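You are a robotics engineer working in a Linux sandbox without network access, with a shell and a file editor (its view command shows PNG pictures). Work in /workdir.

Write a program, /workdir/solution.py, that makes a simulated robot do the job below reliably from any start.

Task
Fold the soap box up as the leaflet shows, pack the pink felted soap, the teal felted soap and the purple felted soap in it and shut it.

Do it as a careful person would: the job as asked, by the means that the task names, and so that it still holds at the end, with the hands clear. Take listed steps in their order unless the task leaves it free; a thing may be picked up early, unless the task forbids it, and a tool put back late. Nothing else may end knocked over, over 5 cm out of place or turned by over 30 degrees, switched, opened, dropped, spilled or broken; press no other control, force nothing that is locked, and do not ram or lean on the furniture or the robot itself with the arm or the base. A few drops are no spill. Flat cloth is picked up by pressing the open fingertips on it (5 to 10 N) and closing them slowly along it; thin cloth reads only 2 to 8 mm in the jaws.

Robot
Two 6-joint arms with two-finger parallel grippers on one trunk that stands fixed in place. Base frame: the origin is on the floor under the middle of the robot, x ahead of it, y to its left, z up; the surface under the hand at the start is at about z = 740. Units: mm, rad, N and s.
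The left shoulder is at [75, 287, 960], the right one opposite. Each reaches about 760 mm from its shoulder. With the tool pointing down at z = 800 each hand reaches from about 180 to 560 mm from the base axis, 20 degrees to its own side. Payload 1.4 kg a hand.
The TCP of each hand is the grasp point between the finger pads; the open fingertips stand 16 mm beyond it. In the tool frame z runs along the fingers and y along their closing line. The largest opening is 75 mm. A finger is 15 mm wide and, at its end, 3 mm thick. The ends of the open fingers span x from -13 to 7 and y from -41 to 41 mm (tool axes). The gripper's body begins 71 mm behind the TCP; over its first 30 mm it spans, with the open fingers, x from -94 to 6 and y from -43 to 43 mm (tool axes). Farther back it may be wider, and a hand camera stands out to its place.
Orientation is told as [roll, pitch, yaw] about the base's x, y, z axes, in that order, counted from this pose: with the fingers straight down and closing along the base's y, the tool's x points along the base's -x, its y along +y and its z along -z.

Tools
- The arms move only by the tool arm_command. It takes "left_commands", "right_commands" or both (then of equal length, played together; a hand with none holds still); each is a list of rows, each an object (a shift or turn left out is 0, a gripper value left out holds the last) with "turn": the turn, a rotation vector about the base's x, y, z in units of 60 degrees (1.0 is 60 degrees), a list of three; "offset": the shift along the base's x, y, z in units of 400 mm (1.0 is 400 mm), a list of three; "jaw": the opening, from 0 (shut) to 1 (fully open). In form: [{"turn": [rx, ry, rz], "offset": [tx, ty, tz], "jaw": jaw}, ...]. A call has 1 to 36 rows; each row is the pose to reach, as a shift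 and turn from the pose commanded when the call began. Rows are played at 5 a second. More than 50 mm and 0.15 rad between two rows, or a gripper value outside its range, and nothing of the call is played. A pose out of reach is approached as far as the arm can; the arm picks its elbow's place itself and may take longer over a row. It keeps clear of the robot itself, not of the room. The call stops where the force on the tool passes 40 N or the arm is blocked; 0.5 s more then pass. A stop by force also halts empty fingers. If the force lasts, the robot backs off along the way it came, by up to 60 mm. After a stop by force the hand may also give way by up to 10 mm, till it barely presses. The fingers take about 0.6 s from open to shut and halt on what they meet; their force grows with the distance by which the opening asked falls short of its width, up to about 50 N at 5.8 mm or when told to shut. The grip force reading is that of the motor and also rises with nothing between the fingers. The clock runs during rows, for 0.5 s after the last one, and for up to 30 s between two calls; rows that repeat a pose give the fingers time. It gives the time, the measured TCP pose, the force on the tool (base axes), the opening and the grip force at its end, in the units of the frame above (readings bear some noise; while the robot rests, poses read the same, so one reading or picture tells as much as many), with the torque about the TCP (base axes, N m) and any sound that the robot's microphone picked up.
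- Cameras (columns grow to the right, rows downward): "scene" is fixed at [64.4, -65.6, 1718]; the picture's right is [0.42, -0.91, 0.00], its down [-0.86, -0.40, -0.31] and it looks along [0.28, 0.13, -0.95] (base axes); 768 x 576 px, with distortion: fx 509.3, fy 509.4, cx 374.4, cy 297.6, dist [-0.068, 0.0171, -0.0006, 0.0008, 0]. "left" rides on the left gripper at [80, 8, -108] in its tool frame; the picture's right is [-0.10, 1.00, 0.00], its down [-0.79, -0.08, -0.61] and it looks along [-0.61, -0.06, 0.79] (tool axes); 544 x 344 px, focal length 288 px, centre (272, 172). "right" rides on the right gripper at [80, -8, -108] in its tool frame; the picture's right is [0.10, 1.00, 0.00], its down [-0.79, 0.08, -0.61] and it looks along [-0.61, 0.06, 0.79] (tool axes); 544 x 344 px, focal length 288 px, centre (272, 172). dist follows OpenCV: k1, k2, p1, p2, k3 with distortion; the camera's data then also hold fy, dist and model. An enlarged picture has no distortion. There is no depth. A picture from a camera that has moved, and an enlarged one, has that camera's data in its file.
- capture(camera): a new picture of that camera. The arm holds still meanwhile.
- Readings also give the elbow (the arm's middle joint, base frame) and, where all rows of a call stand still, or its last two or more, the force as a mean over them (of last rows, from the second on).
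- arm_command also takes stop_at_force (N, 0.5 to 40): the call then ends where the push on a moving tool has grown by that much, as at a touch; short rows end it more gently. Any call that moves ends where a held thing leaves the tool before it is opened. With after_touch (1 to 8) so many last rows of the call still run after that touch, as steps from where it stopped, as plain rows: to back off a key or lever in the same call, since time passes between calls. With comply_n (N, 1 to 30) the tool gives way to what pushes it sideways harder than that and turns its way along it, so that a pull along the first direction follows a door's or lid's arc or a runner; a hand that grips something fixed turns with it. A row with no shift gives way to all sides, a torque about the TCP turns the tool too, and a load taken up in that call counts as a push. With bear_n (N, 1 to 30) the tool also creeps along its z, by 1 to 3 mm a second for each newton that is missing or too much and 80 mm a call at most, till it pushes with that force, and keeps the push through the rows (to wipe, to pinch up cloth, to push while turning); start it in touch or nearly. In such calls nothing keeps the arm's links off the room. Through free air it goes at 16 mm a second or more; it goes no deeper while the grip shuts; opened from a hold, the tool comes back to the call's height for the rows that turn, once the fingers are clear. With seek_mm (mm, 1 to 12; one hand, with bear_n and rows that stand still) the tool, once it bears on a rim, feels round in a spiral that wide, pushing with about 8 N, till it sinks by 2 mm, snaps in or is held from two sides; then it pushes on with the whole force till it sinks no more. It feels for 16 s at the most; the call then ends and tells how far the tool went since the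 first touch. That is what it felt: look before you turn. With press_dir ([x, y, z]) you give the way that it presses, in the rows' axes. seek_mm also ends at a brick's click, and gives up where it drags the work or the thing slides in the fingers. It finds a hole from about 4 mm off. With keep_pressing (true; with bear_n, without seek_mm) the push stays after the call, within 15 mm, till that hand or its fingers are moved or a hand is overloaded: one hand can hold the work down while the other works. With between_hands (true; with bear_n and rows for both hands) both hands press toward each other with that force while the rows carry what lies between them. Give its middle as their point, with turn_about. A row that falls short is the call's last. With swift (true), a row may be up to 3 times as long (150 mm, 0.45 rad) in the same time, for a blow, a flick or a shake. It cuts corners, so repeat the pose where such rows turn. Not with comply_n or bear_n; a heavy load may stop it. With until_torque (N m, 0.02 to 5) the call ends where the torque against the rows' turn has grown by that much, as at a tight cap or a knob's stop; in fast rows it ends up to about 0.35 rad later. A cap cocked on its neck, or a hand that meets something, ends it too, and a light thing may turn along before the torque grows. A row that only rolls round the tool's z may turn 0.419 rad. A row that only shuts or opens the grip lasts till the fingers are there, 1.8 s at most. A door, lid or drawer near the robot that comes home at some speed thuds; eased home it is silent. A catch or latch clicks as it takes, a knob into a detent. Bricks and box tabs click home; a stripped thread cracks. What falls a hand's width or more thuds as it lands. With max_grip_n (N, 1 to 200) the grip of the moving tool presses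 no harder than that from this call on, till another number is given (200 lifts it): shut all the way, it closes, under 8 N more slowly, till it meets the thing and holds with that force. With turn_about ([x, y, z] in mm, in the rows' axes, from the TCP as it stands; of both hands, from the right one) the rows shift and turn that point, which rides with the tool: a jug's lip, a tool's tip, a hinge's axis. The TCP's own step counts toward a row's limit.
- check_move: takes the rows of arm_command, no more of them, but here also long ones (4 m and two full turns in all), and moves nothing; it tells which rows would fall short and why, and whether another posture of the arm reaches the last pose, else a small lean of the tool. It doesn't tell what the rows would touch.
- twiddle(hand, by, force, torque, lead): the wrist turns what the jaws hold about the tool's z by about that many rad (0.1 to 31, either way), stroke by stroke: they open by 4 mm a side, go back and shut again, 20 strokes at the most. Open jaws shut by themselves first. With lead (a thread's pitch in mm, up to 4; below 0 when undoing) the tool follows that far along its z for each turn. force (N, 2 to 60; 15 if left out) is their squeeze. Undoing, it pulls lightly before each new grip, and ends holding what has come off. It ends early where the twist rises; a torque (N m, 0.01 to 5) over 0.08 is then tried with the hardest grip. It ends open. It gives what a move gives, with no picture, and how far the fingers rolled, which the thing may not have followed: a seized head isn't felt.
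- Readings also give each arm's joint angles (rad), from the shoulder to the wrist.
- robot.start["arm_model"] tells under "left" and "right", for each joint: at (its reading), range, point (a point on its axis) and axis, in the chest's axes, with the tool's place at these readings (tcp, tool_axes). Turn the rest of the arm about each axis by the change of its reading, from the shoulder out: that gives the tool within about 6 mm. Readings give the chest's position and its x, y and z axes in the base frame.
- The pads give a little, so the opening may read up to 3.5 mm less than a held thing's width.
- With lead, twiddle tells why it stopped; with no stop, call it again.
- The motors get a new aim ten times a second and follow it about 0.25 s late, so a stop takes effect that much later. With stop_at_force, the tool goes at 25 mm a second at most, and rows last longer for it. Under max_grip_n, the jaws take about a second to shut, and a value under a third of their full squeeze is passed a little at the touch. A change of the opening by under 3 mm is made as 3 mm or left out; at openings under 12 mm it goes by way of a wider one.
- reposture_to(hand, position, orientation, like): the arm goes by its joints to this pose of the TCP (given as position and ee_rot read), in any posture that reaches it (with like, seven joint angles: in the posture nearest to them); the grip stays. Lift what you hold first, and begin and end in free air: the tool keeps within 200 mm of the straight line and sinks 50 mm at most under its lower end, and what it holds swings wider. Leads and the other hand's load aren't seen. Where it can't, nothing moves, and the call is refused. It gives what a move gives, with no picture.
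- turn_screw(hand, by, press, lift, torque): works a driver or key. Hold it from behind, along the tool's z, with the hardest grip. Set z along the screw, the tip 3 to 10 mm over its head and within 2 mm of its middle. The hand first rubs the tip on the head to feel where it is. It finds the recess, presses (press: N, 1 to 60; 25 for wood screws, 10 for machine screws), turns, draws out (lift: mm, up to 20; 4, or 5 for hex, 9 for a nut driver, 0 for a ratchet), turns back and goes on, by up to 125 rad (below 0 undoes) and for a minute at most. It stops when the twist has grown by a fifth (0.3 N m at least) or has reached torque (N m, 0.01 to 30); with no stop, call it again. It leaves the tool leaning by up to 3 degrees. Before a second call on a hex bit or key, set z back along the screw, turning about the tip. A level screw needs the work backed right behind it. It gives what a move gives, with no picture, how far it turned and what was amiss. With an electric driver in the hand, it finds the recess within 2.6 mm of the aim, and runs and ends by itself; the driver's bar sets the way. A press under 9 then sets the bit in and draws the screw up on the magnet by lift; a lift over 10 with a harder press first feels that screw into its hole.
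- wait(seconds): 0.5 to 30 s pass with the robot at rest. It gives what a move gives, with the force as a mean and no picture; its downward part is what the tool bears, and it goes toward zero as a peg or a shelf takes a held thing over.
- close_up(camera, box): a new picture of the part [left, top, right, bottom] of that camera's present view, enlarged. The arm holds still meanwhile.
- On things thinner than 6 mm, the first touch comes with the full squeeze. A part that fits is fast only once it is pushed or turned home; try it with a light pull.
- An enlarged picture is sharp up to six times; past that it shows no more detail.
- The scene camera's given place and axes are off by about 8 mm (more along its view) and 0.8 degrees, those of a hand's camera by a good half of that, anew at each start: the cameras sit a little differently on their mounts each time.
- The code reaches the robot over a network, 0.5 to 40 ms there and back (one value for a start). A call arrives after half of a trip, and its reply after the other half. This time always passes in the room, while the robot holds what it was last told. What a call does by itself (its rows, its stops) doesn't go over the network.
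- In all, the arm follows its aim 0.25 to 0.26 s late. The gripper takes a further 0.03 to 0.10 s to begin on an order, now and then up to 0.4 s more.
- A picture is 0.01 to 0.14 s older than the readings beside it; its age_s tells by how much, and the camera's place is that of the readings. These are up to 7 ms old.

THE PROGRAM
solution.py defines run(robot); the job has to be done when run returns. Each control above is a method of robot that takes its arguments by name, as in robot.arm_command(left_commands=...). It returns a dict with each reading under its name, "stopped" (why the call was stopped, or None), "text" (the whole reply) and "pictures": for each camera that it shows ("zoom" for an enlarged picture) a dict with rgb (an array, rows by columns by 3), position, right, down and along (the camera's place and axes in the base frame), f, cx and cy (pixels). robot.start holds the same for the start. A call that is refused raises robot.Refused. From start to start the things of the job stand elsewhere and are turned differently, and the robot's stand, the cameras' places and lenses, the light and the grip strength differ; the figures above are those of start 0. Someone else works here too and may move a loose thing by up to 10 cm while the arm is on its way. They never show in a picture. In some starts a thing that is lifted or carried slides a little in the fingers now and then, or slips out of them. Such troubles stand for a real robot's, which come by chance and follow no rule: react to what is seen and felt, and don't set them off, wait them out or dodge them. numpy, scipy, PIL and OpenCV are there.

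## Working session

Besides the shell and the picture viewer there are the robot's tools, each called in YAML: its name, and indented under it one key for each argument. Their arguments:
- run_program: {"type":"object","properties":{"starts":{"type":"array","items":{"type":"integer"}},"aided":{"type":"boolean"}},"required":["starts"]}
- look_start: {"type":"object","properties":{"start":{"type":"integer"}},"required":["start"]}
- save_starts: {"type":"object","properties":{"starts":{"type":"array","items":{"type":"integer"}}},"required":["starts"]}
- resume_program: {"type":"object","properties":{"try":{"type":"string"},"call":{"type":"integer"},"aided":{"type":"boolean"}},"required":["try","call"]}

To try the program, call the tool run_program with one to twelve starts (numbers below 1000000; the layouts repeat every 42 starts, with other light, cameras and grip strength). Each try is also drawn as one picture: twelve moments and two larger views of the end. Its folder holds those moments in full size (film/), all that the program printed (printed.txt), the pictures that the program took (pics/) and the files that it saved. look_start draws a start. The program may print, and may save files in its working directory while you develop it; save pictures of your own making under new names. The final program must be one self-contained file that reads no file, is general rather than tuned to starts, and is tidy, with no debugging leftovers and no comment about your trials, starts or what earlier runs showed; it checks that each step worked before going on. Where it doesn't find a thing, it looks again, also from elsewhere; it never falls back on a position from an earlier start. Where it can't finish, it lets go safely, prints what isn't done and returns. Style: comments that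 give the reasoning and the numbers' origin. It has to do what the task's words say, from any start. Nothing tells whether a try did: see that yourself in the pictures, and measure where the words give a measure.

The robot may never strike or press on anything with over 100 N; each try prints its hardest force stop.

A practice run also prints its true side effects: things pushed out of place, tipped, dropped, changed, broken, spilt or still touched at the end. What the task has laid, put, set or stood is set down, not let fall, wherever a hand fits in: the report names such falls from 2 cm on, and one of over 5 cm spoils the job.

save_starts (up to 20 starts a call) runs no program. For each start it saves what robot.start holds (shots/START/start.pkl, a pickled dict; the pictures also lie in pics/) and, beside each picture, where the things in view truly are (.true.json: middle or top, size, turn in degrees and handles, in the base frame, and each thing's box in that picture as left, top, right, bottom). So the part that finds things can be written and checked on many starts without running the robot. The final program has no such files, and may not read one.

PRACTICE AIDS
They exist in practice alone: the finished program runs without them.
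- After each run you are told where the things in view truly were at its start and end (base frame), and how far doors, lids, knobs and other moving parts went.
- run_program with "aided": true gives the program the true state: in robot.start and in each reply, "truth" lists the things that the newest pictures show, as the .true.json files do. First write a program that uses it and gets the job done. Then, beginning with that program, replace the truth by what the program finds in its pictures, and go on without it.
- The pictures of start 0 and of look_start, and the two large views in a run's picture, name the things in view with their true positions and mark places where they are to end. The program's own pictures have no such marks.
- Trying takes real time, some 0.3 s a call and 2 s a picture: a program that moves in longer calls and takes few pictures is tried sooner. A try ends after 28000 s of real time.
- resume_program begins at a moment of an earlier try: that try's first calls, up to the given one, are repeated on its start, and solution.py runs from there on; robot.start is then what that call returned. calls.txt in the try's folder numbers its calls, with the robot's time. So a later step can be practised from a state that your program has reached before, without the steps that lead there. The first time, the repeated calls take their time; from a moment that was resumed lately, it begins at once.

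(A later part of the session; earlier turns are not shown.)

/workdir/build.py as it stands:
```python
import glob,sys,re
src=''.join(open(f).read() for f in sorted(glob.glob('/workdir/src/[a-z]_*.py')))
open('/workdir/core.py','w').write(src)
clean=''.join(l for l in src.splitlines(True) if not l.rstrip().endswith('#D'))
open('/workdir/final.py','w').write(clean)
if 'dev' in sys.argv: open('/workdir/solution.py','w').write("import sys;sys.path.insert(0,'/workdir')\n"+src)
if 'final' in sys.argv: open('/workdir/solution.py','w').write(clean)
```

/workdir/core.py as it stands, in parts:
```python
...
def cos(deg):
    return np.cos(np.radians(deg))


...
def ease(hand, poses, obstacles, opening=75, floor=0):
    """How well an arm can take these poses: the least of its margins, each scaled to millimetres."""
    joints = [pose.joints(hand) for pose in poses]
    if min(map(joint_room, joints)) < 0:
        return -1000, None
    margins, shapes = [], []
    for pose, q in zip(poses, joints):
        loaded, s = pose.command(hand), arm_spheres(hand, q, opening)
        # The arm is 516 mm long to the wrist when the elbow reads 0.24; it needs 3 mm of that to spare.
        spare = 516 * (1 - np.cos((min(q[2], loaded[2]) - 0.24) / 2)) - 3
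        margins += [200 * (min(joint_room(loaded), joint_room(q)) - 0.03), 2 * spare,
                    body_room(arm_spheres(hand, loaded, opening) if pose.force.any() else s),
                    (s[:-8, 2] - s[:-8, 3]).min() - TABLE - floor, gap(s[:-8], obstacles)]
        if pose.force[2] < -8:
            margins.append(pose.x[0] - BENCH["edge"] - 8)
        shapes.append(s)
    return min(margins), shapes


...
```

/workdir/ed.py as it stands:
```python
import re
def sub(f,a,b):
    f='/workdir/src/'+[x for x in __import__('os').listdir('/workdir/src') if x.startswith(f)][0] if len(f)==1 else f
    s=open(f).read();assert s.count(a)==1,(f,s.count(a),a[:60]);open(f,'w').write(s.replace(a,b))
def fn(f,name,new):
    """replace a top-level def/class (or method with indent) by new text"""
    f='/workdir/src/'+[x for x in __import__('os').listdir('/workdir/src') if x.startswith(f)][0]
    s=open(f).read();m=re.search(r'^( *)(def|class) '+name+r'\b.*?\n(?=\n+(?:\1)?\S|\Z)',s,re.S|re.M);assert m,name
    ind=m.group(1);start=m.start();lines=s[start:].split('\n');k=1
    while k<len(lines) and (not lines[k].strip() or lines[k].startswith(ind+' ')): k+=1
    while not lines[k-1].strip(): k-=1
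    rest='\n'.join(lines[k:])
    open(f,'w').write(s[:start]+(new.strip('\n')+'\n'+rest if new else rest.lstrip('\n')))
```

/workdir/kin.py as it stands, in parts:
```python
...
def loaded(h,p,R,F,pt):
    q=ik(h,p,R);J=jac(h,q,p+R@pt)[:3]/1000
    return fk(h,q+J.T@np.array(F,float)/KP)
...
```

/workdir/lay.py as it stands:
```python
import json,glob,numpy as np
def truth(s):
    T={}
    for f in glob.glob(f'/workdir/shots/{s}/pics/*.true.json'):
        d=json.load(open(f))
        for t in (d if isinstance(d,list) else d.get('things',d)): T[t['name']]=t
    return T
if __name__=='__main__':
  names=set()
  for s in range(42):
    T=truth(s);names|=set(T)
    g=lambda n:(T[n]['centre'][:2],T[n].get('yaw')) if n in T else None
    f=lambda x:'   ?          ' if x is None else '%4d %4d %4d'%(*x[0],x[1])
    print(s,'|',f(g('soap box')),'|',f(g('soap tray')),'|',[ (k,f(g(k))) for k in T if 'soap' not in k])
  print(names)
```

```bash
cd /workdir && cat src/h_run.py && cat dev.py && cat chain.py
```

```text
# ---------------------------------------------------------------- the job

ATTEMPTS = 10


def locate_box(rig):
    """Searches all the bench for the box, with the arms out of the way. Creases in doubt may stand at either end."""
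    rig.park()
    try:
        return rig.observe(mm=25)
    except Mishap:
        view = rig.look("scene")
    shapes = [rig.box] + [rig.box.changed(dict(zip(names, np.atleast_1d(states[k]))))
                          for names, states in rig.unsure.items() for k in (0, len(states) // 2, -1)]
    spot, shape = max(((find_box(view, shape), shape) for shape in shapes), key=lambda pair: pair[0].quality)
    log('find_box', *spot)  #D
    if spot.quality < 0.5:
        raise Mishap("the box is not to be seen")
    rig.belief.put(Box(spot.xy, spot.yaw, shape.angles))
    rig.observe(mm=30, deg=6)


def calibrate(rig, hand):
    """Three looks at the blank, each with another roll of the wrist, tell the errors of an arm and its camera."""
    poses, views = viewpoints(rig, hand, rig.box.world([0, 0, 0])), []
    if len(poses) < 10:
        poses = viewpoints(rig, hand, rig.box.world([-80, -80 * SIDE[hand], 0]))
    for share in (0.03, 0.5, 0.97):
        rig.travel(hand, poses[int(share * len(poses))], jaw=75)
        views.append(rig.look(hand))
    rig.gains[hand], tips = white_balance(views), finger_tips(views)
    if tips is not None:
        rig.belief.learn_mount(views[0], tips)
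    for view in views:
        view.balance(rig.gains[hand])
        view.correct(rig.belief.state)
        view.cover(view.arms)
    poor = 0
    for view in views:
        belief, match = rig.belief.calibrated(view)
        log(' calibrate', hand, match * 100, np.degrees(belief.arm_errors(hand)[:6]), belief.arm_errors(hand)[6:9], rig.box.xy, tips is None)  #D
        poor += match < 0.65
        if match > 0.55:
            rig.believe(belief)
            view.correct(belief.state)
            rig.bare |= bare_bench(view)
    if poor > 1:
        raise Mishap("the blank is not where it was")
    # The robot's head and arms may hide the near part of the bench from the scene camera.
    for y in (150, 400) if hand == "left" else (-50,):
        poses = viewpoints(rig, hand, vec(BENCH["edge"] + 110, y, TABLE))
        for pose in poses[len(poses) // 4::len(poses) // 2 + 1]:
            rig.travel(hand, pose)
            rig.bare |= bare_bench(rig.look(hand))
    rig.park(hand)


def find_fixtures(rig, view, margin=0):
    rig.bare |= bare_bench(view)
    leaflet, BENCH["edge"] = find_leaflet(view), bench_edge(view, bare_bench(view))
    log(' edge', BENCH["edge"], *leaflet)  #D
    if leaflet.quality > 0.6:
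        rig.fixtures = leaflet_spheres(leaflet) + [0, 0, 0, margin]


def survey(rig):
    """Finds the blank and the leaflet, and calibrates the arms."""
    rig.believe(Belief())
    rig.park()
    view = rig.look("scene")
    rig.gains["scene"] = white_balance([view])
    view.balance(rig.gains["scene"])
    blank = find_box(view, rig.box)
    if blank.quality < 0.5:
        raise Mishap("the blank is not to be seen")
    rig.belief.put(Box(blank.xy, blank.yaw))
    # An arm that is not yet calibrated may be 25 mm off.
    find_fixtures(rig, view, 15)
    rig.observe(mm=30, deg=6)
    for hand in HANDS:
        calibrate(rig, hand)
    found, total = agreement(rig.box, [rig.overview()])
    if found < 0.55 * total:
        raise Mishap("the blank has been moved")
    view = rig.look("scene")
    find_fixtures(rig, view)
    bench = bench_map(view)
    rig.bare |= bench.drawn(bench.outlines(rig.box), bench.corner, rig.bare.shape) > 0


def back_off(rig):
    """Lets go of the card and takes both hands out of the way, as far as that can be done."""
    rig.holding.clear()
    for hand in HANDS:
        if rig.pose(hand).x[2] < TABLE + 230:
            with contextlib.suppress(Mishap, rig.robot.Refused):
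                rig.move(hand, rig.pose(hand))
                draw_out(rig, hand, min(rig.opening(hand) + 16, 75), 45, 20)
    for hand in HANDS * 2:
        with contextlib.suppress(Mishap, rig.robot.Refused):
            rig.park(hand)


def persist(rig, step, *arguments):
    """Does a step; after a mishap it backs off, finds the box again and goes on from what it sees."""
    for attempt in range(ATTEMPTS):
        try:
            if attempt and step is not survey:
                locate_box(rig)
            return step(rig, *arguments)
        except Exception as mishap:
            # A refused call or a fit that breaks down on a poor picture is met in the same way.
            reason = mishap
            if not isinstance(mishap, (Mishap, rig.robot.Refused)): log('CRASH', traceback.format_exc()[-900:])  #D
            rig.mishaps += 1
            log('MISHAP', rig.robot.n, str(mishap)[:200])  #D
            back_off(rig)
    raise GiveUp(reason)


STEPS = [("finding the blank", survey),
         ("the side walls", fold_sides),
         *((f"the {side} {end} ear", fold_ear, f"{side} {end} ear") for end in ("front", "back") for side in ("far", "near")),
         ("the front wall", fold_front),
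         ("the back wall", fold_back),
         *((f"the {side} wing", fold_upright, side + " wing") for side in ("near", "far")),
         ("the flap", fold_flap),
         ("packing the soaps", pack),
         ("shutting the lid", shut)]


def run(robot):
    return dev_run(robot, globals())  #D
    rig = Rig(robot)
    for done, (_, *step) in enumerate(STEPS):
        try:
            persist(rig, *step)
        except GiveUp as reason:
            print(f"Stopped because {reason}. Not done: {', '.join(name for name, *_ in STEPS[done:])}.")
            return
    back_off(rig)
    print("The box is folded, packed and shut.")
import pickle,time,sys,traceback
import numpy as np,cv2
np.set_printoptions(precision=1,suppress=True,linewidth=200)
from card import NAMES as _N
TN={'soap box '+v:k.replace('F',' front ear').replace('B',' back ear').replace('W',' wing') for k,v in _N.items()}
class D: out=None;last={};n=0;t0=time.process_time()
def log(*a):
    if D.out is None: D.out=open('log.txt','w')
    print(*[round(float(x),1) if isinstance(x,(float,np.floating)) else x for x in a],file=D.out,flush=True)
class Spy:
    """logs odd texts, counts calls, keeps truth"""
    def __init__(s,r,n=0): s._r=r;s.n=n;s.start=r.start;s.T={};s.Refused=r.Refused;s.note(r.start)
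    def note(s,d):
        s.new={t['name']:t for t in d.get('truth',[])};s.T.update(s.new)
    def __getattr__(s,k):
        def f(**kw):
            d=getattr(s._r,k)(**kw);s.n+=1
            if k in('capture','close_up'): s.note(d)
            else:
                x=[l[:200].replace('; the commanded pose is now the measured one','') for l in d['text'].split('\n') if not l.startswith(('left_','right_','chest','t:','stops so far','left joints allow','right joints allow'))]
                if x and k=='arm_command': log('  TEXT',s.n,x)
            return d
        return f
short=lambda k:''.join(w[0] for w in k.split()).upper() if ' ' in k else k
def true_angles(rig): return {TN[k]:t['now'] for k,t in rig.robot.T.items() if k in TN}
def truth(rig,tag='',cam=None):
    if cam and rig.robot.T: rig.robot.capture(camera=cam)
    b=rig.robot.T.get('soap box');a=true_angles(rig);ch={k:v for k,v in a.items() if abs(v-D.last.get(k,0))>1.5};D.last.update(ch)
    log(rig.robot.n,tag,'(%d %d %d%s)'%(*b['centre'][:2],b['yaw'],' tilt %d'%b['tilt'] if b.get('tilt') else '') if b else '',' '.join(f'{short(k)}={v:.0f}' for k,v in ch.items()))
def pack_view(v):
    d={k:x for k,x in v.__dict__.items() if k not in('tan','light','raw')};d['rgb']=cv2.imencode('.png',np.clip(v.rgb,0,255).astype(np.uint8))[1];d['covered']=cv2.imencode('.png',v.covered)[1];return d
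def unpack(d,View):
    v=View.__new__(View);v.__dict__.update(d);s=v.rgb=cv2.imdecode(d['rgb'],1).astype(np.float32);v.covered=cv2.imdecode(d['covered'],0)
    v.tan=s[...,0]-s[...,1];v.light=s[...,0]+s[...,1]+8;return v
def seen(rig,views,new,ratio):
    b=new.box;T=true_angles(rig);U=[n for c in rig.unsure for n in c]
    pickle.dump(([pack_view(v) for v in views],rig.belief.__dict__,dict(rig.unsure),T,rig.robot.T.get('soap box')),open(f'v{rig.robot.n:04d}.pkl','wb'))
    odd=' '.join('!%s=%.0f'%(short(k),b.angles[k]) for k in T if abs(T[k]-b.angles[k])>6 and k not in U)
    truth(rig,'  seen %.0f %.0f %.0f %s %s %.2f |'%(*b.xy,b.yaw,' '.join('%s=%.0f'%(short(k),b.angles[k]) for k in U),odd,ratio))
class Box_: pass
def keep(rig,name):
    d={k:v for k,v in rig.__dict__.items() if k!='robot'};d['edge']=type(rig).view.__globals__['BENCH']['edge'];d['reading']={k:v for k,v in rig.reading.items() if k!='pictures'}
    class P(pickle.Pickler):
        def persistent_id(s,o): return o.__name__ if isinstance(o,type) and o.__module__==type(rig).__module__ else None
    P(open(name+'.pkl','wb')).dump((d,rig.robot.n));log('KEEP',name,'call',rig.robot.n,'cpu %d'%(time.process_time()-D.t0))
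def restore(robot,path,G):
    class U(pickle.Unpickler):
        def persistent_load(s,k): return G[k]
    d,n=U(open('/workdir/runs/'+path+'.pkl','rb')).load();rig=G['Rig'].__new__(G['Rig']);rig.__dict__.update(d);rig.robot=Spy(robot,n)
    for h in rig.sent:
        if isinstance(rig.sent[h],tuple): rig.sent[h]=rig.asked[h]+rig.lead[h]
    B=rig.belief
    if len(B.state)==33:
        i=np.r_[0:9,15:27,33:45];s=np.zeros(45);s[i]=B.state;c=np.diag(np.r_[[1]*3,np.tile([1]*6+[9]*3+[1e-5]*3+[1]*6,2),[1]*6]*1.);c[np.ix_(i,i)]=B.cov;B.state,B.cov=s,c
        for h in rig.parks: rig.parks[h]=rig.parks[h]-B.arm_errors(h)[:6]
    rig.believe(B);G['BENCH']['edge']=rig.edge
    if not hasattr(rig,'flattened'): rig.flattened=set()
    if not hasattr(rig,'futile'): rig.futile=G['Counter']()
    if not hasattr(rig,'mishaps'): rig.mishaps=0
    if not hasattr(rig,'bare'): rig.bare=np.zeros((191,321),bool)
    return rig
def offline(path,G):
    D.out=sys.stdout;return restore(type('R',(),{'start':{},'Refused':0}),path,G)
def overlay(G,box,view,name,s=2):
    im=cv2.resize(np.clip(view.rgb,0,255).astype(np.uint8),None,fx=s,fy=s,interpolation=cv2.INTER_CUBIC)
    _,_,px,_,backed=G['visible_edges'](box,view)
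    for p,b in zip(px,backed): cv2.circle(im,tuple(int(round(x)) for x in (p+.5)*s-.5),1,(0,80,255) if b else (255,0,0),-1)
    cv2.imwrite(name,im[...,::-1])
def dev_run(robot,G):
    import json,os
    cfg=json.load(open('/workdir/cfg.json'));first=0;G['ATTEMPTS']=cfg.get('attempts',2)
    if 'resume' in cfg:
        a,b=cfg['resume'].split('/');rig=restore(robot,(a if '_' in a else a+'_'+os.getcwd().split('_')[-1])+'/'+b,G);first=cfg['step']
        if 'code' in cfg: exec(open('/workdir/'+cfg['code']).read(),G|{'rig':rig})
    else: rig=G['Rig'](Spy(robot))
    for k,(name,*step) in enumerate(G['STEPS']):
        if k<first or k>cfg.get('last',99): continue
        log('STEP',k,name)
        try: G['persist'](rig,*step)
        except G['GiveUp'] as e: log('GIVEUP',e);return
        except Exception: log('CRASH',traceback.format_exc()[-900:]);return
        keep(rig,'s%d'%k)
    if 'after' in cfg: exec(open('/workdir/'+cfg['after']).read(),G|{'rig':rig})
    if 'last' not in cfg: G['back_off'](rig);rig.wait(5);truth(rig,'END','scene');log('DONE t',rig.reading['t'])

def trace(rig,hands):
    from scipy.spatial.transform import Rotation
    if not hasattr(D,'tr'): D.tr=open('trace.txt','w')
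    who=[f.name for f in traceback.extract_stack() if f.name not in('trace','together','follow','move','grip')][-1]
    f=lambda x:' '.join('%5.1f'%k for k in x);b=rig.box
    for h in hands:
        g=rig.goal[h];p=rig.pose(h,g.at)
        print('%d %-10s %s goal %s off %s turn %s F %s push %s jaw %.0f/%.1f %.0fN |%.0f|'%(rig.robot.n,who[:10],h[0],f(b.local(g.x)),f((p.x-g.x)@b.R),f(np.degrees(Rotation.from_matrix(p.R@g.R.T).as_rotvec())@b.R),f(g.force@b.R),f(rig.push(h,g.at)@b.R),rig.jaw[h],rig.opening(h),rig.reading[h+'_gripper_force'],np.linalg.norm(rig.reading[h+'_contact_force'])),file=D.tr,flush=True)

def brief(s):
    if isinstance(s,tuple): return [brief(x) for x in s]
    if not hasattr(s,'__dict__'): return s
    s=getattr(s,'hinge',s)
    return {k: (round(float(v)) if np.isscalar(v) else v) for k, v in vars(s).items() if (np.isscalar(v) and not isinstance(v, str)) or k=='rolls'}
import sys,pickle,time,core,dev,io
from core import *
from lay import truth as tr
G=vars(core)
def rect_dist(c,yaw,half):
    R=turn(EZ,yaw)[:2,:2]
    return lambda x: np.linalg.norm(np.maximum(abs((x[:,:2]-c)@R)-half,0),axis=1)
def one(s):
    st=pickle.load(open(f'shots/{s}/start.pkl','rb'));T=tr(s)
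    v=View(st['pictures']['scene'],'scene',1,0);v.balance(white_balance([v]))
    v.cover(np.vstack([arm_spheres(h,np.array(st[h+'_joint angles'])[[0,1,3,4,5,6]]) for h in HANDS]))
    lf=find_leaflet(v);BENCH['edge']=bench_edge(v,bare_bench(v))
    if 'leaflet' in T: lf=Spot(1,vec(*T['leaflet']['centre'][:2])-[48,0],T['leaflet']['yaw']+90)
    so=[T[c+' felted soap'] for c in SOAPS if c+' felted soap' in T]
    tray=rect_dist(np.mean([t['centre'][:2] for t in so],0),so[0]['yaw'],vec(65,135))
    leaf=rect_dist(lf.xy+[40,0],lf.yaw,vec(40,210))
    G['free_bench']=lambda *a:(lambda x:np.minimum(tray(x),leaf(x)))
    class R:
        fixtures=leaflet_spheres(lf);home=None;bare=None
        box=Box(T['soap box']['centre'][:2],T['soap box']['yaw'])
        park=observe=look=lambda *a,**k:None
    r=R();out=[f'{s} e{BENCH["edge"]:.0f} lf{lf.xy[0]:.0f}({lf.quality:.1f})']
    def mv(k):
        def f(rig,t,*a):
            rig.box=t;out.append(f'[{k}{t.xy[0]:.0f},{t.xy[1]:.0f},{t.yaw:.0f}]')
        return f
    G['drag'],G['slide']=mv('d'),mv('S')
    def need(tag,m,then={}):
        make_room(r,m);x=m(r.box,r.fixtures)
        if x<2: out.append(f'{tag}:{x:.0f}')
        r.box=r.box.changed(then)
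    def panel(rig,n,end=86):
        for st_,a in ((prise,27),(overbend,72),(flatten,end)): need(n+st_.__name__[:2],lambda b,f:plan_stroke(b,f,n,st_).margin,{n:a})
    G['fold_upright']=panel
    fold_sides(r)
    for n in ('far front ear','near front ear','far back ear','near back ear'): need(dev.short(n),lambda b,f:plan_ear(b,f,n).margin,{n:92})
    need('top',lambda b,f:plan_stroke(b,f,'top',prise).margin,{'top':25})
    need('front',lambda b,f:plan_front(b,f).margin,dict.fromkeys(FRONT,90))
    need('flap',lambda b,f:plan_stroke(b,f,'flap',prise).margin,{'flap':25})
    need('back',lambda b,f:plan_back(b,f).margin,{'flap':42,'back':5})
    panel(r,'near wing',94);panel(r,'far wing',94)
    need('fin',room_to_finish)
    print(*out,flush=True)
dev.D.out=io.StringIO()
for s in map(int,sys.argv[1:]):
    try: one(s)
    except Exception as e: print(s,'ERR',repr(e))
```

```bash
cd /workdir && cat src/f_fold.py
```

```text
# ---------------------------------------------------------------- what all steps share

def hover(rig, hand, pose, mm=20):
    """Brings one hand over its work and the other out of sight, and looks; not again if it has just done so."""
    goal = rig.goal[hand]
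    if rig.fresh != hand or np.linalg.norm(goal.x - pose.x) > 25 or np.linalg.norm(rotvec(goal.R @ pose.R.T)) > 0.2:
        rig.park(OTHER[hand])
        rig.travel(hand, pose, jaw=75)
        rig.observe(hand, mm=mm)
        rig.fresh = hand


def look_again(rig, hand, place, unsure):
    """Judges these creases anew, from a viewpoint in which the fingers hide less."""
    if poses := viewpoints(rig, hand, place):
        rig.travel(hand, poses[len(poses) // 2])
        rig.unsure = unsure
        rig.observe(hand)


def draw_out(rig, hand, opening=None, back=30, up=25):
    """Opens the fingers, takes the load off the arm and draws them out."""
    rig.holding.pop(hand, None)
    if opening is not None:
        rig.grip(hand, opening)
    here = rig.pose(hand)
    ends = [here.withdrawn(back, up), here.withdrawn(back + up), here.withdrawn(0, back + up), here.withdrawn(back / 2, up / 2)]
    rig.move(hand, here, max(ends, key=lambda end: min(joint_room(end.joints(hand)), 0)), speed=15)


def hold_down(rig, hand, way, press=18):
    """The blank weighs less than its creases push with: the other hand has to keep it on the table."""
    box = rig.box
    rig.travel(hand, way.pose(box, up=50), jaw=0)
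    rig.move(hand, way.pose(box, up=8))
    rig.settle(hand)
    rig.move(hand, way.pose(box), way.pose(box, 4), way.pose(box, press), speed=5)
    rig.feel(hand)
    rig.holding[hand] = rig.goal[hand]


def pinch(rig, hand):
    """Shuts the fingers on the card, which then reads 2 mm thick."""
    if not 0.8 < rig.grip(hand, 0, rows=5) < 8:
        raise Mishap("the fingers have missed the card")


def clamp(rig, hand, way):
    """Comes down astride a side wall and pinches it. Packed soaps lie 26 mm from the wall."""
    rig.move(hand, way.pose(rig.box, up=35), jaw=28 if rig.seated else 44)
    rig.move(hand, way.pose(rig.box))
    rig.settle(hand, 1.5)
    pinch(rig, hand)


def between(low, high):
    return np.arange(low, high + 1, 3.0)


# ---------------------------------------------------------------- making room

def overhang(box):
    """By how much the box stands out too far over the bench's edge.

    The base and the lid may by 22 mm. Of the flat blank the lid's middle has to lie on the bench, and so has
    the place 25 mm before the near wall, for the finger that prises it.
    """
    if max(box.angles["near"], box.angles["far"]) < 60:
        return BENCH["edge"] - box.world([(-HALF - WALL - 25, 0, 0), (-30, 215, 0)])[:, 0].min()
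    return BENCH["edge"] - 22 - box.world([(-HALF, -HALF, 0), (-HALF, HALF, 0), (-82, 297, 0)])[:, 0].min()


def part_way(a, b, f):
    return Box(a.xy + (b.xy - a.xy) * f, a.yaw + (b.yaw - a.yaw) * f, a.angles)


def drag(rig, target, side):
    """Pinches a side wall and draws the box along by it, 3 mm lifted."""
    def poses(way):
        return [way.pose(box, up=up) for box in (rig.box, target) for up in (0, 80)]

    options = [(cost, hand, Clamp(hinge)) for cost, hand, hinge in hinges(side, HANDS, (0, -30, 30))]
    obstacles = np.vstack([rig.fixtures, card_spheres(rig.box, side), card_spheres(target, side)])
    _, hand, way, _ = feasible(choose(options, poses, obstacles, 44), "moving the box")
    hover(rig, hand, way.pose(rig.box, up=90))
    box = rig.box
    clamp(rig, hand, way)
    rig.move(hand, *(way.pose(part_way(box, target, f), up=3) for f in np.linspace(0, 1, 5)), speed=8, rate=2)
    rig.settle(hand, 1.5)
    rig.move(hand, way.pose(target))
    rig.belief.put(target)
    rig.unsure[side,] = box.angles[side] + between(-3, 6)
    draw_out(rig, hand, 28 if rig.seated else 44, 0, 80)


def slide(rig, target):
    """Presses on the flat blank and slides it: the table holds it with 0.37 of the press, the fingers with 0.6."""
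    def poses(way):
        pull = 3.7 * unit([*(target.xy - rig.box.xy), 0])
        return [way.pose(rig.box, up=110), way.pose(rig.box, 10, 0, pull), way.pose(target, 10, 0, pull)]

    options = [(way.tilt / 4, hand, way) for hand in HANDS
               for way in presses([(0, 0, CARD), (-45, 0, CARD), (0, 215, CARD)], (0, 14, 28), range(90, 271, 45))]
    _, hand, way, _ = feasible(choose(options, poses, np.vstack([rig.fixtures, card_spheres(rig.box)]), 0), "moving the blank")
    hover(rig, hand, poses(way)[0])
    hold_down(rig, hand, way, 10)
    rig.move(hand, *poses(way)[1:], way.pose(target, 10), speed=6)
    moved = rig.pose(hand, rig.goal[hand].at).x - way.pose(rig.box).x
    rig.belief.put(Box(rig.box.xy + moved[:2], rig.box.yaw, rig.box.angles))
    draw_out(rig, hand, back=40)


def best_place(rig, margin, top, yaws):
    """A free place that the box can be slid to and whose margin is better than `top`, or None."""
    box, room = rig.box, free_bench(rig.look("scene"), rig.box, rig.bare)
    least, best, tried = min(room(card_points(box)).min() - 4, 20), None, []
    # Both arms work best on a box that lies square, a little to the left.
    scale = vec(1, 1.6, 0.3)
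    for p in sorted(itertools.product(range(310, 560, 15), range(20, 290, 15), yaws),
                    key=lambda p: np.linalg.norm((vec(*p) - [385, 125, -4]) / scale)):
        place = Box(p[:2], p[2], box.angles)
        # The neighbours of a bad place are no better.
        if overhang(place) > 0 or any(np.linalg.norm((other - p) / scale) < min(-m, 26) for other, m in tried):
            continue
        if all(room(card_points(part_way(box, place, f))).min() >= (20 if f == 1 else least) for f in (1, 0.75, 0.5, 0.25)):
            tried.append((vec(*p), margin(place, rig.fixtures)))
            if tried[-1][1] > top + 3:
                best, top = place, tried[-1][1]
            if top > 6 or len(tried) > 70:
                break
    log('room', len(tried), top, least, best and (best.xy, best.yaw))  #D
    return best


def make_room(rig, margin):
    """Moves the box to a free place where the arms have room for a step, if it is not at such a place."""
    for _ in range(2):
        box, home = rig.box, rig.home
        sides = [side for side in ("near", "far") if box.angles[side] > 60]
        top = min(margin(box, rig.fixtures), 15 - overhang(box) if sides else 1)
        # Once there is a wall to take it by, the box is kept near the best place that has been found.
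        strayed = sides and (home is None or np.linalg.norm(box.xy - home.xy) > 35 or abs(box.yaw - home.yaw) > 9)
        if top > 0 and not strayed:
            return
        rig.park()
        rig.observe()
        box, best = rig.box, best_place(rig, margin, min(top, 0), range(-24, 25, 4) if sides else [box.yaw])
        if sides:
            rig.home = best or box
        if best is None or (np.linalg.norm(best.xy - box.xy) < 8 and abs(best.yaw - box.yaw) < 2):
            return
        drag(rig, best, sides[0]) if sides else slide(rig, best)
        rig.park()
        rig.observe(mm=25)


# ---------------------------------------------------------------- folding a panel up from the table

ALONGS = (dict.fromkeys(("near", "far"), (0, -30, 30, -60, 60)) | dict.fromkeys(("near wing", "far wing"), (215, 200, 235))
          | dict.fromkeys(("top", "flap"), (0, -15, 15)))


def prise(rig, hand, hinge):
    """One fingertip presses beside the crease; the other grips the free edge, and the hand rolls it up.

    Only friction lifts the edge. That takes a grip of 11 N, which the inner tip holds under a press of 22 N.
    The edge may slip off, so the crease is given time to set on the way: the next stroke reaches deeper.
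    """
    box = rig.box
    reach = hinge.edge(box)[0]
    wide, near = reach + 22, reach + 14
    rig.move(hand, hinge.pose(box, 15, 9, -3, wide), speed=10, jaw=wide)
    rig.settle(hand)
    rig.move(hand, *(hinge.pose(box, 15, 2.5, -3, wide, press, 0.3) for press in (0, 4)), speed=4)
    rig.feel(hand)
    rig.grip(hand, near, rows=2)
    rig.move(hand, hinge.pose(box, 11, 2.5, -3, near, 4, 0.3), hinge.pose(box, 11, 2.5, -3, near, 22, 0.2, 3), speed=5)
    rig.feel(hand)
    opening = rig.grip(hand, 0, 11, 5)
    out = ['%.0f' % (opening - reach)]  #D
    for roll in np.minimum((8, 14, 21, 28, 35), hinge.roll):
        if rig.opening(hand) < reach - 10:
            break
        rig.move(hand, hinge.pose(box, max(opening - reach - 1, 3), 2.5 + roll / 25, roll, opening, 22, 0, 3), rate=1.5, speed=8)
        rig.feel(hand)
        rig.wait(2.5)
        out.append('%.0fN,%.0f,%.0f' % (rig.reading[hand + "_gripper_force"], hinge.felt(rig, hand)[0], rig.opening(hand) - reach))  #D
    log('R', hinge.name, hand[0], hinge.flip, hinge.lean, *out)  #D
    rig.move(hand, rig.pose(hand, rig.goal[hand].at), speed=20, rate=10)
    rig.grip(hand, reach + 14)
    rig.move(hand, hinge.pose(box, 6, 8, 14, reach + 14), rate=5)
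    draw_out(rig, hand)


def stand_up(rig, hand, hinge):
    """Closes on a prised panel close to its crease, which stands it up; returns how high the tips then are."""
    box = rig.box
    opening = min(hinge.edge(box)[0] + 25, 75)
    rig.move(hand, hinge.pose(box, 10, 9, -5, opening), speed=10, jaw=opening)
    rig.settle(hand)
    rig.move(hand, hinge.pose(box, 9, 4, -5, opening, 2), speed=4)
    jaws = np.linspace(opening, 12, 8)[1:]
    rig.follow(hand, [hinge.pose(box, 3 + 6 * w / opening, 4 + 6 * (1 - w / opening), -5, w, 2) for w in jaws], jaws)
    pinch(rig, hand)
    return float(np.clip(hinge.felt(rig, hand)[1], 4, 40))


def bend(rig, hand, hinge, height, roll):
    """Rolls a pinched panel over its crease, holds it there and brings it back upright."""
    def at(angle, press=2.5):
        return hinge.pose(rig.box, height * sin(angle) + 1.4 * cos(angle), height * cos(angle), angle, 2.5, press)

    rig.move(hand, *map(at, np.linspace(0, roll, 4)), speed=8)
    rig.wait(4)
    rig.move(hand, at(roll / 2, 2), at(0, 1), rate=6)


def overbend(rig, hand, hinge):
    bend(rig, hand, hinge, stand_up(rig, hand, hinge), 38)
    draw_out(rig, hand, 56)


def flattening(hinge, box, goal):
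    """Where the inner tip stands, and the hand's roll for each opening as the outer tip takes a panel to `goal`.

    The outer tip creeps toward the crease on its way. Its friction then pushes down; the other way round,
    it would push the inner tip off its place.
    """
    width = hinge.end[1]
    inward = min(width + 4, 65 - hinge.edge(box)[0])
    tips = np.array([vec(0, CARD / 2) + width * np.interp(a, [72, 160], [0.8, 0.62]) * heading(a) + 1.5 * heading(a - 90)
                     for a in np.linspace(goal, 72, 30)]) - [inward, 4]
    widths, rolls = np.linalg.norm(tips, axis=1), np.degrees(np.arctan2(tips[:, 1], -tips[:, 0]))
    # The jaws take steps of 3 mm.
    jaws = np.linspace(75, widths[0], int((75 - widths[0]) / 3.05) + 1)
    return inward, jaws, np.interp(jaws, widths, rolls)


def flatten(rig, hand, hinge, goal):
    """One fingertip stands well inside the crease; the other, rolled up above it, draws the panel in and down."""
    box, press = rig.box, 22
    inward, jaws, rolls = flattening(hinge, box, goal)
    shares = np.linspace(0, 1, len(jaws)) ** 2
    poses = [hinge.pose(box, inward, 4, roll, w, press, share / 2, 1 + share) for w, roll, share in zip(jaws, rolls, shares)]
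    rig.move(hand, hinge.pose(box, inward, hinge.end[1] + 15, 4, 75), hinge.pose(box, inward, 9, 4, 75), speed=10)
    rig.settle(hand)
    rig.move(hand, *(hinge.pose(box, inward, 2.5, 4, 75, f) for f in (0, 4, press)), speed=4)
    rig.feel(hand)
    for pose in (rig.goal[hand].toward(poses[0], 0.5), poses[0]):
        rig.move(hand, pose, rate=3)
        rig.feel(hand)
    # The jaws are a row ahead of the arm.
    rig.follow(hand, poses[1:] + poses[-1:] * 3, np.r_[jaws, [jaws[-1]] * 2])
    rig.wait(10)
    truth(rig, f'flat {goal} {hinge.felt(rig, hand)} {hinge.felt(rig, hand, 1)}', hand)  #D
    rig.follow(hand, [pose.pushing(-EZ * 14) for pose in poses[::-1]], jaws[::-1])
    rig.move(hand, hinge.pose(box, inward, 5, 15, 75), jaw=75)
    draw_out(rig, hand)


def plan_stroke(box, fixtures, name, stroke, plain=False, futile=Counter()):
    """A `plain` stroke is made with the full roll and no lean. A finger that has been `futile` gives way to another."""
    def poses(hinge):
        inward = hinge.end[1] + 4
        ends = {prise: [(10, 2, -3, 64, 22, 0.2, 3), (8, 4, hinge.roll, 56, 22, 0, 3)],
                overbend: [(10, 4, -5, 64, 3), (8, 8, 38, 0, 2.5)],
                flatten: [(inward, 2, 4, 75, 22), (inward, 4, 28, 75, 22, 0, 1), (inward, 4, 37, 42, 22, 0.2, 2)]}
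        return [hinge.pose(box, *end) for end in ends[stroke]] + [hinge.above(box)]

    # A leaning fingertip meets the flat card's edge with its corner and rides over it.
    options = hinges(name, HANDS, ALONGS[name], *([(0,)] if plain else [(0, 7, -7), (35, 27, 20)] if stroke is prise else []))
    options = [(cost + 9 * bool(stroke is prise and hinge.lean) + 4 * futile[name, stroke.__name__, hand, hinge.flip], hand, hinge)
               for cost, hand, hinge in options]
    return choose(options, poses, np.vstack([fixtures, card_spheres(box, name)]))


def work_panel(rig, name, stroke, *arguments):
    """Looks, makes one stroke and looks at what it has done."""
    make_room(rig, lambda box, fixtures: plan_stroke(box, fixtures, name, stroke).margin)
    _, hand, hinge, _ = feasible(plan_stroke(rig.box, rig.fixtures, name, stroke, futile=rig.futile), "the " + name)
    finger = name, stroke.__name__, hand, hinge.flip
    rig.futile[finger] += 1
    hover(rig, hand, hinge.above(rig.box))
    angle = rig.box.angles[name]
    rig.unsure[name,] = between(0, max(angle, 25) + 33 if stroke is prise else 105)
    for ear in (name + " front ear", name + " back ear"):
        # The ears of a flattened wall meet the card below and are bent outward.
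        if ear in PANELS and stroke is flatten:
            rig.unsure[ear,] = between(-45, 9)
    stroke(rig, hand, hinge, *arguments)
    hover(rig, hand, hinge.above(rig.box))
    rig.futile[finger] -= rig.box.angles[name] > angle + 4


def prise_up(rig, name, angle):
    """Prises until the panel's edge stands high enough for a finger to get under it."""
    misses = 0
    while (before := rig.box.angles[name]) < angle - misses:
        if misses == 4:
            raise Mishap("the " + name + " panel does not come off the table")
        work_panel(rig, name, prise)
        misses += rig.box.angles[name] < before + 3


def fold_upright(rig, name):
    """Makes a side wall or a wing stay near a right angle. Under 65 degrees, flattening would meet it edge on."""
    # A wing has to lean in a little to find its way into the box. The front wall draws the sides up by their ears.
    goals, enough = ([170, 165, 160], 86) if "wing" in name else ([156, 152], 81)
    for _ in range(6):
        if rig.box.angles[name] < 65:
< truncated lines 313-360 >
...e]

    def poses(sweep):
        return [sweep.above(box, min(start, 0)), sweep.behind(box, start, clear=14), sweep.behind(box, 80, 1),
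                sweep.behind(box, 160, 2), sweep.above(box, 60)]

    sweeps = [Sweep(name, *way) for way in itertools.product((10, 22, 34, 44), range(0, 360, 45), range(0, 360, 30))]
    # At the end the hand should lean away from the ear, and the fingers' straight edge should face it.
    options = [(s.tilt / 10 + max(level(s.away) @ s.way(240), 0) * s.tilt / 5 + 2 - 2 * s.axes(Box((0, 0), 0))[:, 0] @ s.way(240),
                hand, s) for s in sweeps if level(s.away)[1] * SIDE[hand] < 0.1]
    side, end = PANELS[name][0], SIDE[hand]
    clamps = [Clamp(Hinge(side, along * end, flip, lean * end * (1 if side == "near" else -1)))
              for along, lean, flip in itertools.product((35, 55, 15), (28, 40, 15), (1, -1))]
    return choose(options, poses, fixtures, 0, [Partner(OTHER[hand], box, fixtures, clamps, 10, [side])], 50)


def fold_ear(rig, name):
    """Pushes an ear round. The other hand holds its wall: tilting inward, it would jam the ear on the card below."""
    # The back wall would jam on an ear that stands out. A front ear has to spring against its wall,
    # or the inner wall comes down on top of it.
    goal, enough = (137, 72) if "front" in name else (160, 84)
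    for extra in (0, 8, 16):
        if rig.box.angles[name] > enough:
            return
        make_room(rig, lambda box, fixtures: plan_ear(box, fixtures, name).margin)
        _, hand, sweep, (holder,) = feasible(plan_ear(rig.box, rig.fixtures, name), "the " + name)
        hover(rig, hand, sweep.above(rig.box, min(rig.box.angles[name], 0)))
        box, other, start = rig.box, OTHER[hand], rig.box.angles[name]
        rig.unsure = unsure = {(PANELS[name][0],): between(78, 96), (name,): between(-45, 108)}
        rig.travel(other, holder.pose(box, up=50), jaw=44)
        clamp(rig, other, holder)
        rig.move(other, holder.pose(box, 10), speed=5)
        rig.holding[other] = rig.goal[other]
        rig.move(hand, sweep.above(box, start), jaw=0)
        rig.move(hand, sweep.behind(box, start, clear=16), speed=15)
        rig.settle(hand, 2)
        rig.move(hand, *(sweep.behind(box, a, max(a, 0) / 130) for a in np.linspace(start, goal + extra, 14)), speed=8)
        rig.wait(6)
        truth(rig, f'swept {box.local(rig.pose(hand).x) - box.local(rig.goal[hand].x)}', hand)  #D
        rig.move(hand, *(sweep.behind(box, a) for a in (140, 110, 80, 60)), sweep.above(box, 60))
        rig.move(other, rig.pose(other))
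        draw_out(rig, other, 30, 30, 30)
        hover(rig, hand, sweep.above(rig.box, 0))
        if rig.box.angles[name] < enough:
            look_again(rig, hand, rig.box.world(sweep.spot), unsure)
    if rig.box.angles[name] < enough - 6:
        raise Mishap("the " + name + " does not stay in")


# ---------------------------------------------------------------- the front wall

FRONT = ("front", "top", "inner")
# How the three creases may stand: prised, pinched or carried, sprung back from the slots, or locked.
FRONT_STATES = ([(0, top, 0) for top in between(0, 45)] + [(front, 12, 18) for front in between(0, 72)]
                + [(front, top, 2 * top) for front in between(39, 69) for top in range(16, 45, 5)]
                + [(front, 90, 90) for front in np.arange(84, 97, 1.5)])
# The outer fingertip's height on the wall, the hand's roll outward, the opening and the push inward, as the
# inner finger takes the inner wall over the top and down. While that passes the ears the push is light:
# each degree that the wall leans in swings them in by eight.
ROLL = [(25, 55, 56, 3.5), (25, 45, 51, 2.5), (26, 30, 44, 2), (27, 15, 38, 2), (27, 5, 33, 3), (24, 0, 26, 4.5),
        (21, 0, 19, 5), (20, 0, 13, 3)]
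LOCKED = dict.fromkeys(FRONT + ("near", "far", "near front ear", "far front ear"), 90)


def carry_front(hinge, box, depth, count=20):
    """The pinched inner wall stays upright while it draws the front wall up."""
    return [hinge.tip(box, vec(0, CARD / 2 + depth) + WALL * heading(a) + 7 * heading(a / 2 + 45), 0, 0, 0,
                      heading(a + 90) * min(a / 10, 3)) for a in np.linspace(0, 85, count)]


def on_front(hinge, box, height, roll, opening, force=(0, 0), outside=1.4):
    """The outer fingertip is on the standing front wall, or that far outside it."""
    return hinge.tip(box, (-outside, height), -roll, opening, 1, force)


class Ridge(Press):
    """The middle of the fingertips' 14 mm edge presses on the front wall's top, near one of its ends."""

    def __init__(self, u, tilt, away, twist):
        super().__init__((u, -81, 53), tilt, away, away + twist)
        _, self.across, self.slope = abs(self.axes(Box((0, 0), 0))[:, 0])

    def pose(self, box, press=0, up=0):
        return Pose(box.world(self.spot) + EZ * up, self.axes(box), force=-EZ * press)


# The top is 7 mm wide. An edge that lies nearly level across it meets its highest line and stays on it.
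RIDGES = [Ridge(*way) for way in itertools.product((73, -66), (25, 35, 15, 43), range(30, 151, 15), range(0, 360, 20))]
RIDGES = sorted((way for way in RIDGES if way.across > 0.55 and way.slope < 0.32), key=lambda way: way.slope - way.across / 2)


def plan_front(box, fixtures):
    def poses(hinge):
        return ([hinge.above(box), *carry_front(hinge, box, 25, 3), on_front(hinge, box, *ROLL[0][:3], outside=88)]
                + [on_front(hinge, box, *stage[:3], (4, -7)) for stage in (ROLL[0], ROLL[3], (8, 0, 10))])

    ridge = Partner("left", box.changed(LOCKED), fixtures, RIDGES, 28, NAMES[1:], slice(-1, None))
    return choose(hinges("front", ["right"], leans=(24, -24, 32, -32, 15, -15)), poses, fixtures, 50,
                  [base_holder("left", box, fixtures), ridge], 22)


def raise_front(rig, hinge):
    poses = carry_front(hinge, rig.box, max(stand_up(rig, "right", Hinge("top", 0, hinge.flip, hinge.lean)) - 8, 0))
    rig.move("right", *poses)
    rig.wait(5)
    truth(rig, 'carried', 'right')  #D
    rig.move("right", *poses[:10:-1], poses[11].pushing())
    draw_out(rig, "right", 30, 60, 0)


def roll_front(rig, hinge):
    """The outer finger pushes the wall up against the ears; the inner one comes over and closes on it.

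    Returns whether the inner wall has got down past the ears.
    """
    box, wall, more, down = rig.box, -1.4, 0, 3

    def stand(height, roll, opening, push, short=0):
        return on_front(hinge, box, height, roll, opening, (push, -down * bool(push)), short - wall)

    start = stand(*ROLL[0][:3], 0, 87)
    rig.travel("right", start.withdrawn(15, 15), jaw=ROLL[0][2])
    rig.move("right", start, speed=8)
    # The wrist gives 6 mm to a newton and the tip rises as it does: aimed short of the wall, it would go over the top.
    for _ in range(3):
        rig.move("right", stand(*ROLL[0][:3], 0, 22), stand(*ROLL[0]), speed=8)
        short = hinge.felt(rig, "right", 1)[0] - wall
        truth(rig, f'touch {hinge.felt(rig, "right", 1)}', 'right')  #D
        wall = np.clip(wall + short * (short > -2), -5, 10)
        if short < 4:
            break
    for height, roll, opening, push in ROLL[1:]:
        for _ in range(4):
            pose = stand(height, roll, opening, push + more)
            rig.move("right", pose, jaw=opening, rate=3, speed=6)
            inward, up = hinge.felt(rig, "right", 1)
            # The card lifts the hand, and the wall may lean out: both are answered in the next move.
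            down = np.clip(-rig.push("right", pose.at)[2], 3, 12 if roll else 16)
            more += inward < wall - 4 and more < 3
            if up < height + 7 and inward > wall - 4:
                break
        truth(rig, f'roll {roll} {opening} {hinge.felt(rig, "right", 1)} {down:.0f} {more}', 'right')  #D
        if up > 42:
            return False
    rig.grip("right", 0, 12, 6)
    # Without the holder, a level push would slide the box away.
    rig.move("right", rig.pose("right", pose.at).pushing(-EZ * 5))
    return rig.opening("right") < 14


def lock_front(rig, ridge):
    """A light grip holds the tabs over their slots, and a press on the wall's top sends them in.

    A hard grip draws the tabs to the slots more surely, but it holds the top up.
    """
    draw_out(rig, "left", back=40)
    box = rig.box
    rig.travel("left", ridge.pose(box, up=45))
    for press, aside in ((22, 0), (28, 0), (28, -4), (28, 4)):
        def at(press, up=0):
            pose = ridge.pose(box, press, up)
            return pose.shifted(box.R @ EY * aside, pose.force)

        rig.move("left", at(0, 10))
        rig.settle("left")
        rig.move("left", at(2), at(press), speed=4)
        truth(rig, f'ridge {press} {box.local(rig.pose("left").x)} {rig.opening("right")}', 'right')  #D
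        for opening, force in ((0, 30), (13, 12), (0, 10)):
            if "click" not in rig.heard:
                rig.grip("right", opening, force, 5)
                truth(rig, f'jaws {opening} {force} {rig.opening("right")}', 'right')  #D
        rig.move("left", rig.pose("left"), at(0, 10), speed=6)
        if "click" in rig.heard:
            return


def fold_front(rig):
    """The tabs may also stand on the base and hold by friction: only their click tells that they are in."""
    for _ in range(5):
        if rig.box.angles["top"] > 70 and "click" in rig.heard:
            rig.belief.angles |= LOCKED
            return
        if rig.box.angles["front"] < 15:
            prise_up(rig, "top", 23)
        make_room(rig, lambda box, fixtures: plan_front(box, fixtures).margin)
        _, hand, hinge, (holder, ridge) = feasible(plan_front(rig.box, rig.fixtures), "the front wall")
        # The wrist is bent far for the roll, and its errors in that posture show only in a look from there.
        low = on_front(hinge, rig.box, 85, 50, 75, outside=115)
        if joint_room(q := low.joints(hand)) > 0.03 and rig.clearance(hand, q, rig.obstacles(hand)) > 12:
            hover(rig, hand, low)
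        hover(rig, hand, hinge.above(rig.box))
        hold_down(rig, "left", holder)
        rig.unsure[FRONT] = FRONT_STATES
        if rig.box.angles["front"] < 25:
            raise_front(rig, hinge)
            rig.belief.angles |= dict(zip(FRONT, (40, 12, 18)))
        keep(rig, 'raised%d' % rig.robot.n)  #D
        rolled = roll_front(rig, hinge)
        rig.belief.angles |= dict.fromkeys(FRONT, 90)
        if rolled:
            keep(rig, 'rolled%d' % rig.robot.n)  #D
            lock_front(rig, ridge)
        if "click" in rig.heard:
            rig.belief.angles |= LOCKED
        # A wall that is not locked springs back as the jaws open, and would push the box away.
        draw_out(rig, "right", 30 if "click" in rig.heard else 60, 60, 0)
        draw_out(rig, "left", back=40)
        hover(rig, hand, hinge.above(rig.box), 30)
    raise Mishap("the tabs do not stay in their slots")


# ---------------------------------------------------------------- the back wall and the lid

LID = 163.5
BACK = ("back", "lid")


def by_flap(hinge, box, depth, back, lid, roll, force=0):
    """The fingers pinch the flap `depth` mm from its crease, with the back wall and the lid at these angles."""
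    place = vec(WALL + LID, CARD / 2) + WALL * heading(back) + LID * heading(back + lid) + depth * heading(90 + roll)
    return hinge.tip(box, place, roll, 0, 0, heading(back + lid + 90) * force)


def lid_arc(hinge, box, depth, end, force, count):
    """From the table to `end`: the back wall's angle, the lid's and the hand's roll."""
    return [by_flap(hinge, box, depth, *angles, force * min(angles[0] / 20, 1))
            for angles in np.linspace((0, 0, 0), end, count)]


def plan_lift(box, fixtures, ends, bent, floor=CARD):
    """The left hand lifts the lid to the first of the `ends` that it can; the right one holds the box."""
    def poses(site):
        hinge, end = site
        return [hinge.above(box), by_flap(hinge, box, 10, 0, 0, bent), *lid_arc(hinge, box, 10, end, 1.2, 5)]

    options = [(cost + 3 * k, hand, (hinge, end)) for cost, hand, hinge in hinges("flap", ["left"])
               for k, end in enumerate(ends)]
    return choose(options, poses, fixtures, 30, [base_holder("right", box, fixtures, floor)])


def plan_back(box, fixtures):
    return plan_lift(box, fixtures, [(90, 22, 15), (88, 10, 10), (80, 10, 10)], 0)


def fold_back(rig):
    """Carries the back wall up by the lid's flap, to crease it, and lays the lid down again for its wings."""
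    prise_up(rig, "flap", 22)
    make_room(rig, lambda box, fixtures: plan_back(box, fixtures).margin)
    _, hand, (hinge, end), (holder,) = feasible(plan_back(rig.box, rig.fixtures), "the back wall")
    hover(rig, hand, hinge.above(rig.box))
    hold_down(rig, "right", holder)
    rig.unsure = {BACK: [(a, a / 2) for a in between(0, 24)], ("flap",): between(9, 84)}
    poses = lid_arc(hinge, rig.box, stand_up(rig, hand, hinge) - 1, end, 1.2, 30)
    rig.move(hand, *poses, speed=20)
    rig.wait(3)
    truth(rig, 'back up', 'scene')  #D
    if rig.opening(hand) < 0.8:
        raise Mishap("the flap has slipped from the fingers")
    rig.move(hand, *(pose.pushing(-0.3 * pose.force) for pose in poses[::-1]), speed=20)
    draw_out(rig, hand, 56)
    draw_out(rig, "right", back=40)
    hover(rig, hand, hinge.above(rig.box))


def plan_flap(box, fixtures, floor=CARD):
    # The hand rolls with the lid, so that the flap keeps its 72 degrees.
    return plan_lift(box, fixtures, [(back, back / 8, back * 9 / 8 - 18) for back in (75, 65, 55)], 40, floor)


def lid_height(box):
    return box.point("lid", 0, 297)[2]


def fold_flap(rig, floor=CARD):
    """Bends the flap in and lifts the lid by it, so that it stays high enough for a finger to get under it.

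    The flap is left at about 74 degrees: its spring against the front wall is what keeps the lid shut.
    """
    for _ in range(3):
        if lid_height(rig.box) > 22 and rig.box.angles["flap"] > 55:
            return
        prise_up(rig, "flap", 22)
        make_room(rig, room_to_finish)
        _, hand, (hinge, end), (holder,) = feasible(plan_flap(rig.box, rig.fixtures, floor), "the lid")
        hover(rig, hand, hinge.above(rig.box))
        hold_down(rig, "right", holder, 18 if floor < 5 else 10)
        rig.unsure = {BACK: [(a, lid) for a in between(0, 60) for lid in (a / 8, a / 2)], ("flap",): between(30, 90)}
        height = stand_up(rig, hand, hinge)
        bend(rig, hand, hinge, height, 40)
        rig.belief.angles["flap"] = 74
        poses = lid_arc(hinge, rig.box, height - 1, end, 0.8, 16)
        rig.move(hand, *poses, speed=20)
        rig.wait(6)
        truth(rig, 'lid up', 'scene')  #D
        rig.move(hand, *poses[:6:-1], poses[6].pushing(), speed=20)
        draw_out(rig, hand, 40, 50, 0)
        draw_out(rig, "right", back=40)
        rig.park()
        rig.observe()
    if lid_height(rig.box) < 18:
        raise Mishap("the lid does not stay off the table")
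```

```bash
cd /workdir && python3 - <<'E'
from ed import *
sub('e',"""it needs 3 mm of that to spare.
        spare = 516 * (1 - np.cos((min(q[2], loaded[2]) - 0.24) / 2)) - 3""","""it needs 2 mm of that to spare.
        spare = 516 * (1 - np.cos((min(q[2], loaded[2]) - 0.24) / 2)) - 2""")
E
python3 build.py dev && (time python3 chain.py 0 4 8 17 25 34) 2>&1 | tail -12
```

```text
0 e168 lf716(0.1) [d385,125,-4] top:-1
4 e168 lf896(0.3) [d385,125,-4] [d400,95,0]
8 e232 lf640(0.8) [d385,125,-4] [d400,95,0]
17 e288 lf712(0.7) [S460,140,7] [d385,140,-4] NBE:1 top:-1
25 e208 lf612(0.8) [d385,155,-4] top:-1
34 e176 lf572(0.8) [d385,125,-4] [d370,125,-4] [d415,125,4] front:0 [d370,125,4]

real	0m49.215s
user	0m48.966s
sys	0m0.095s
```

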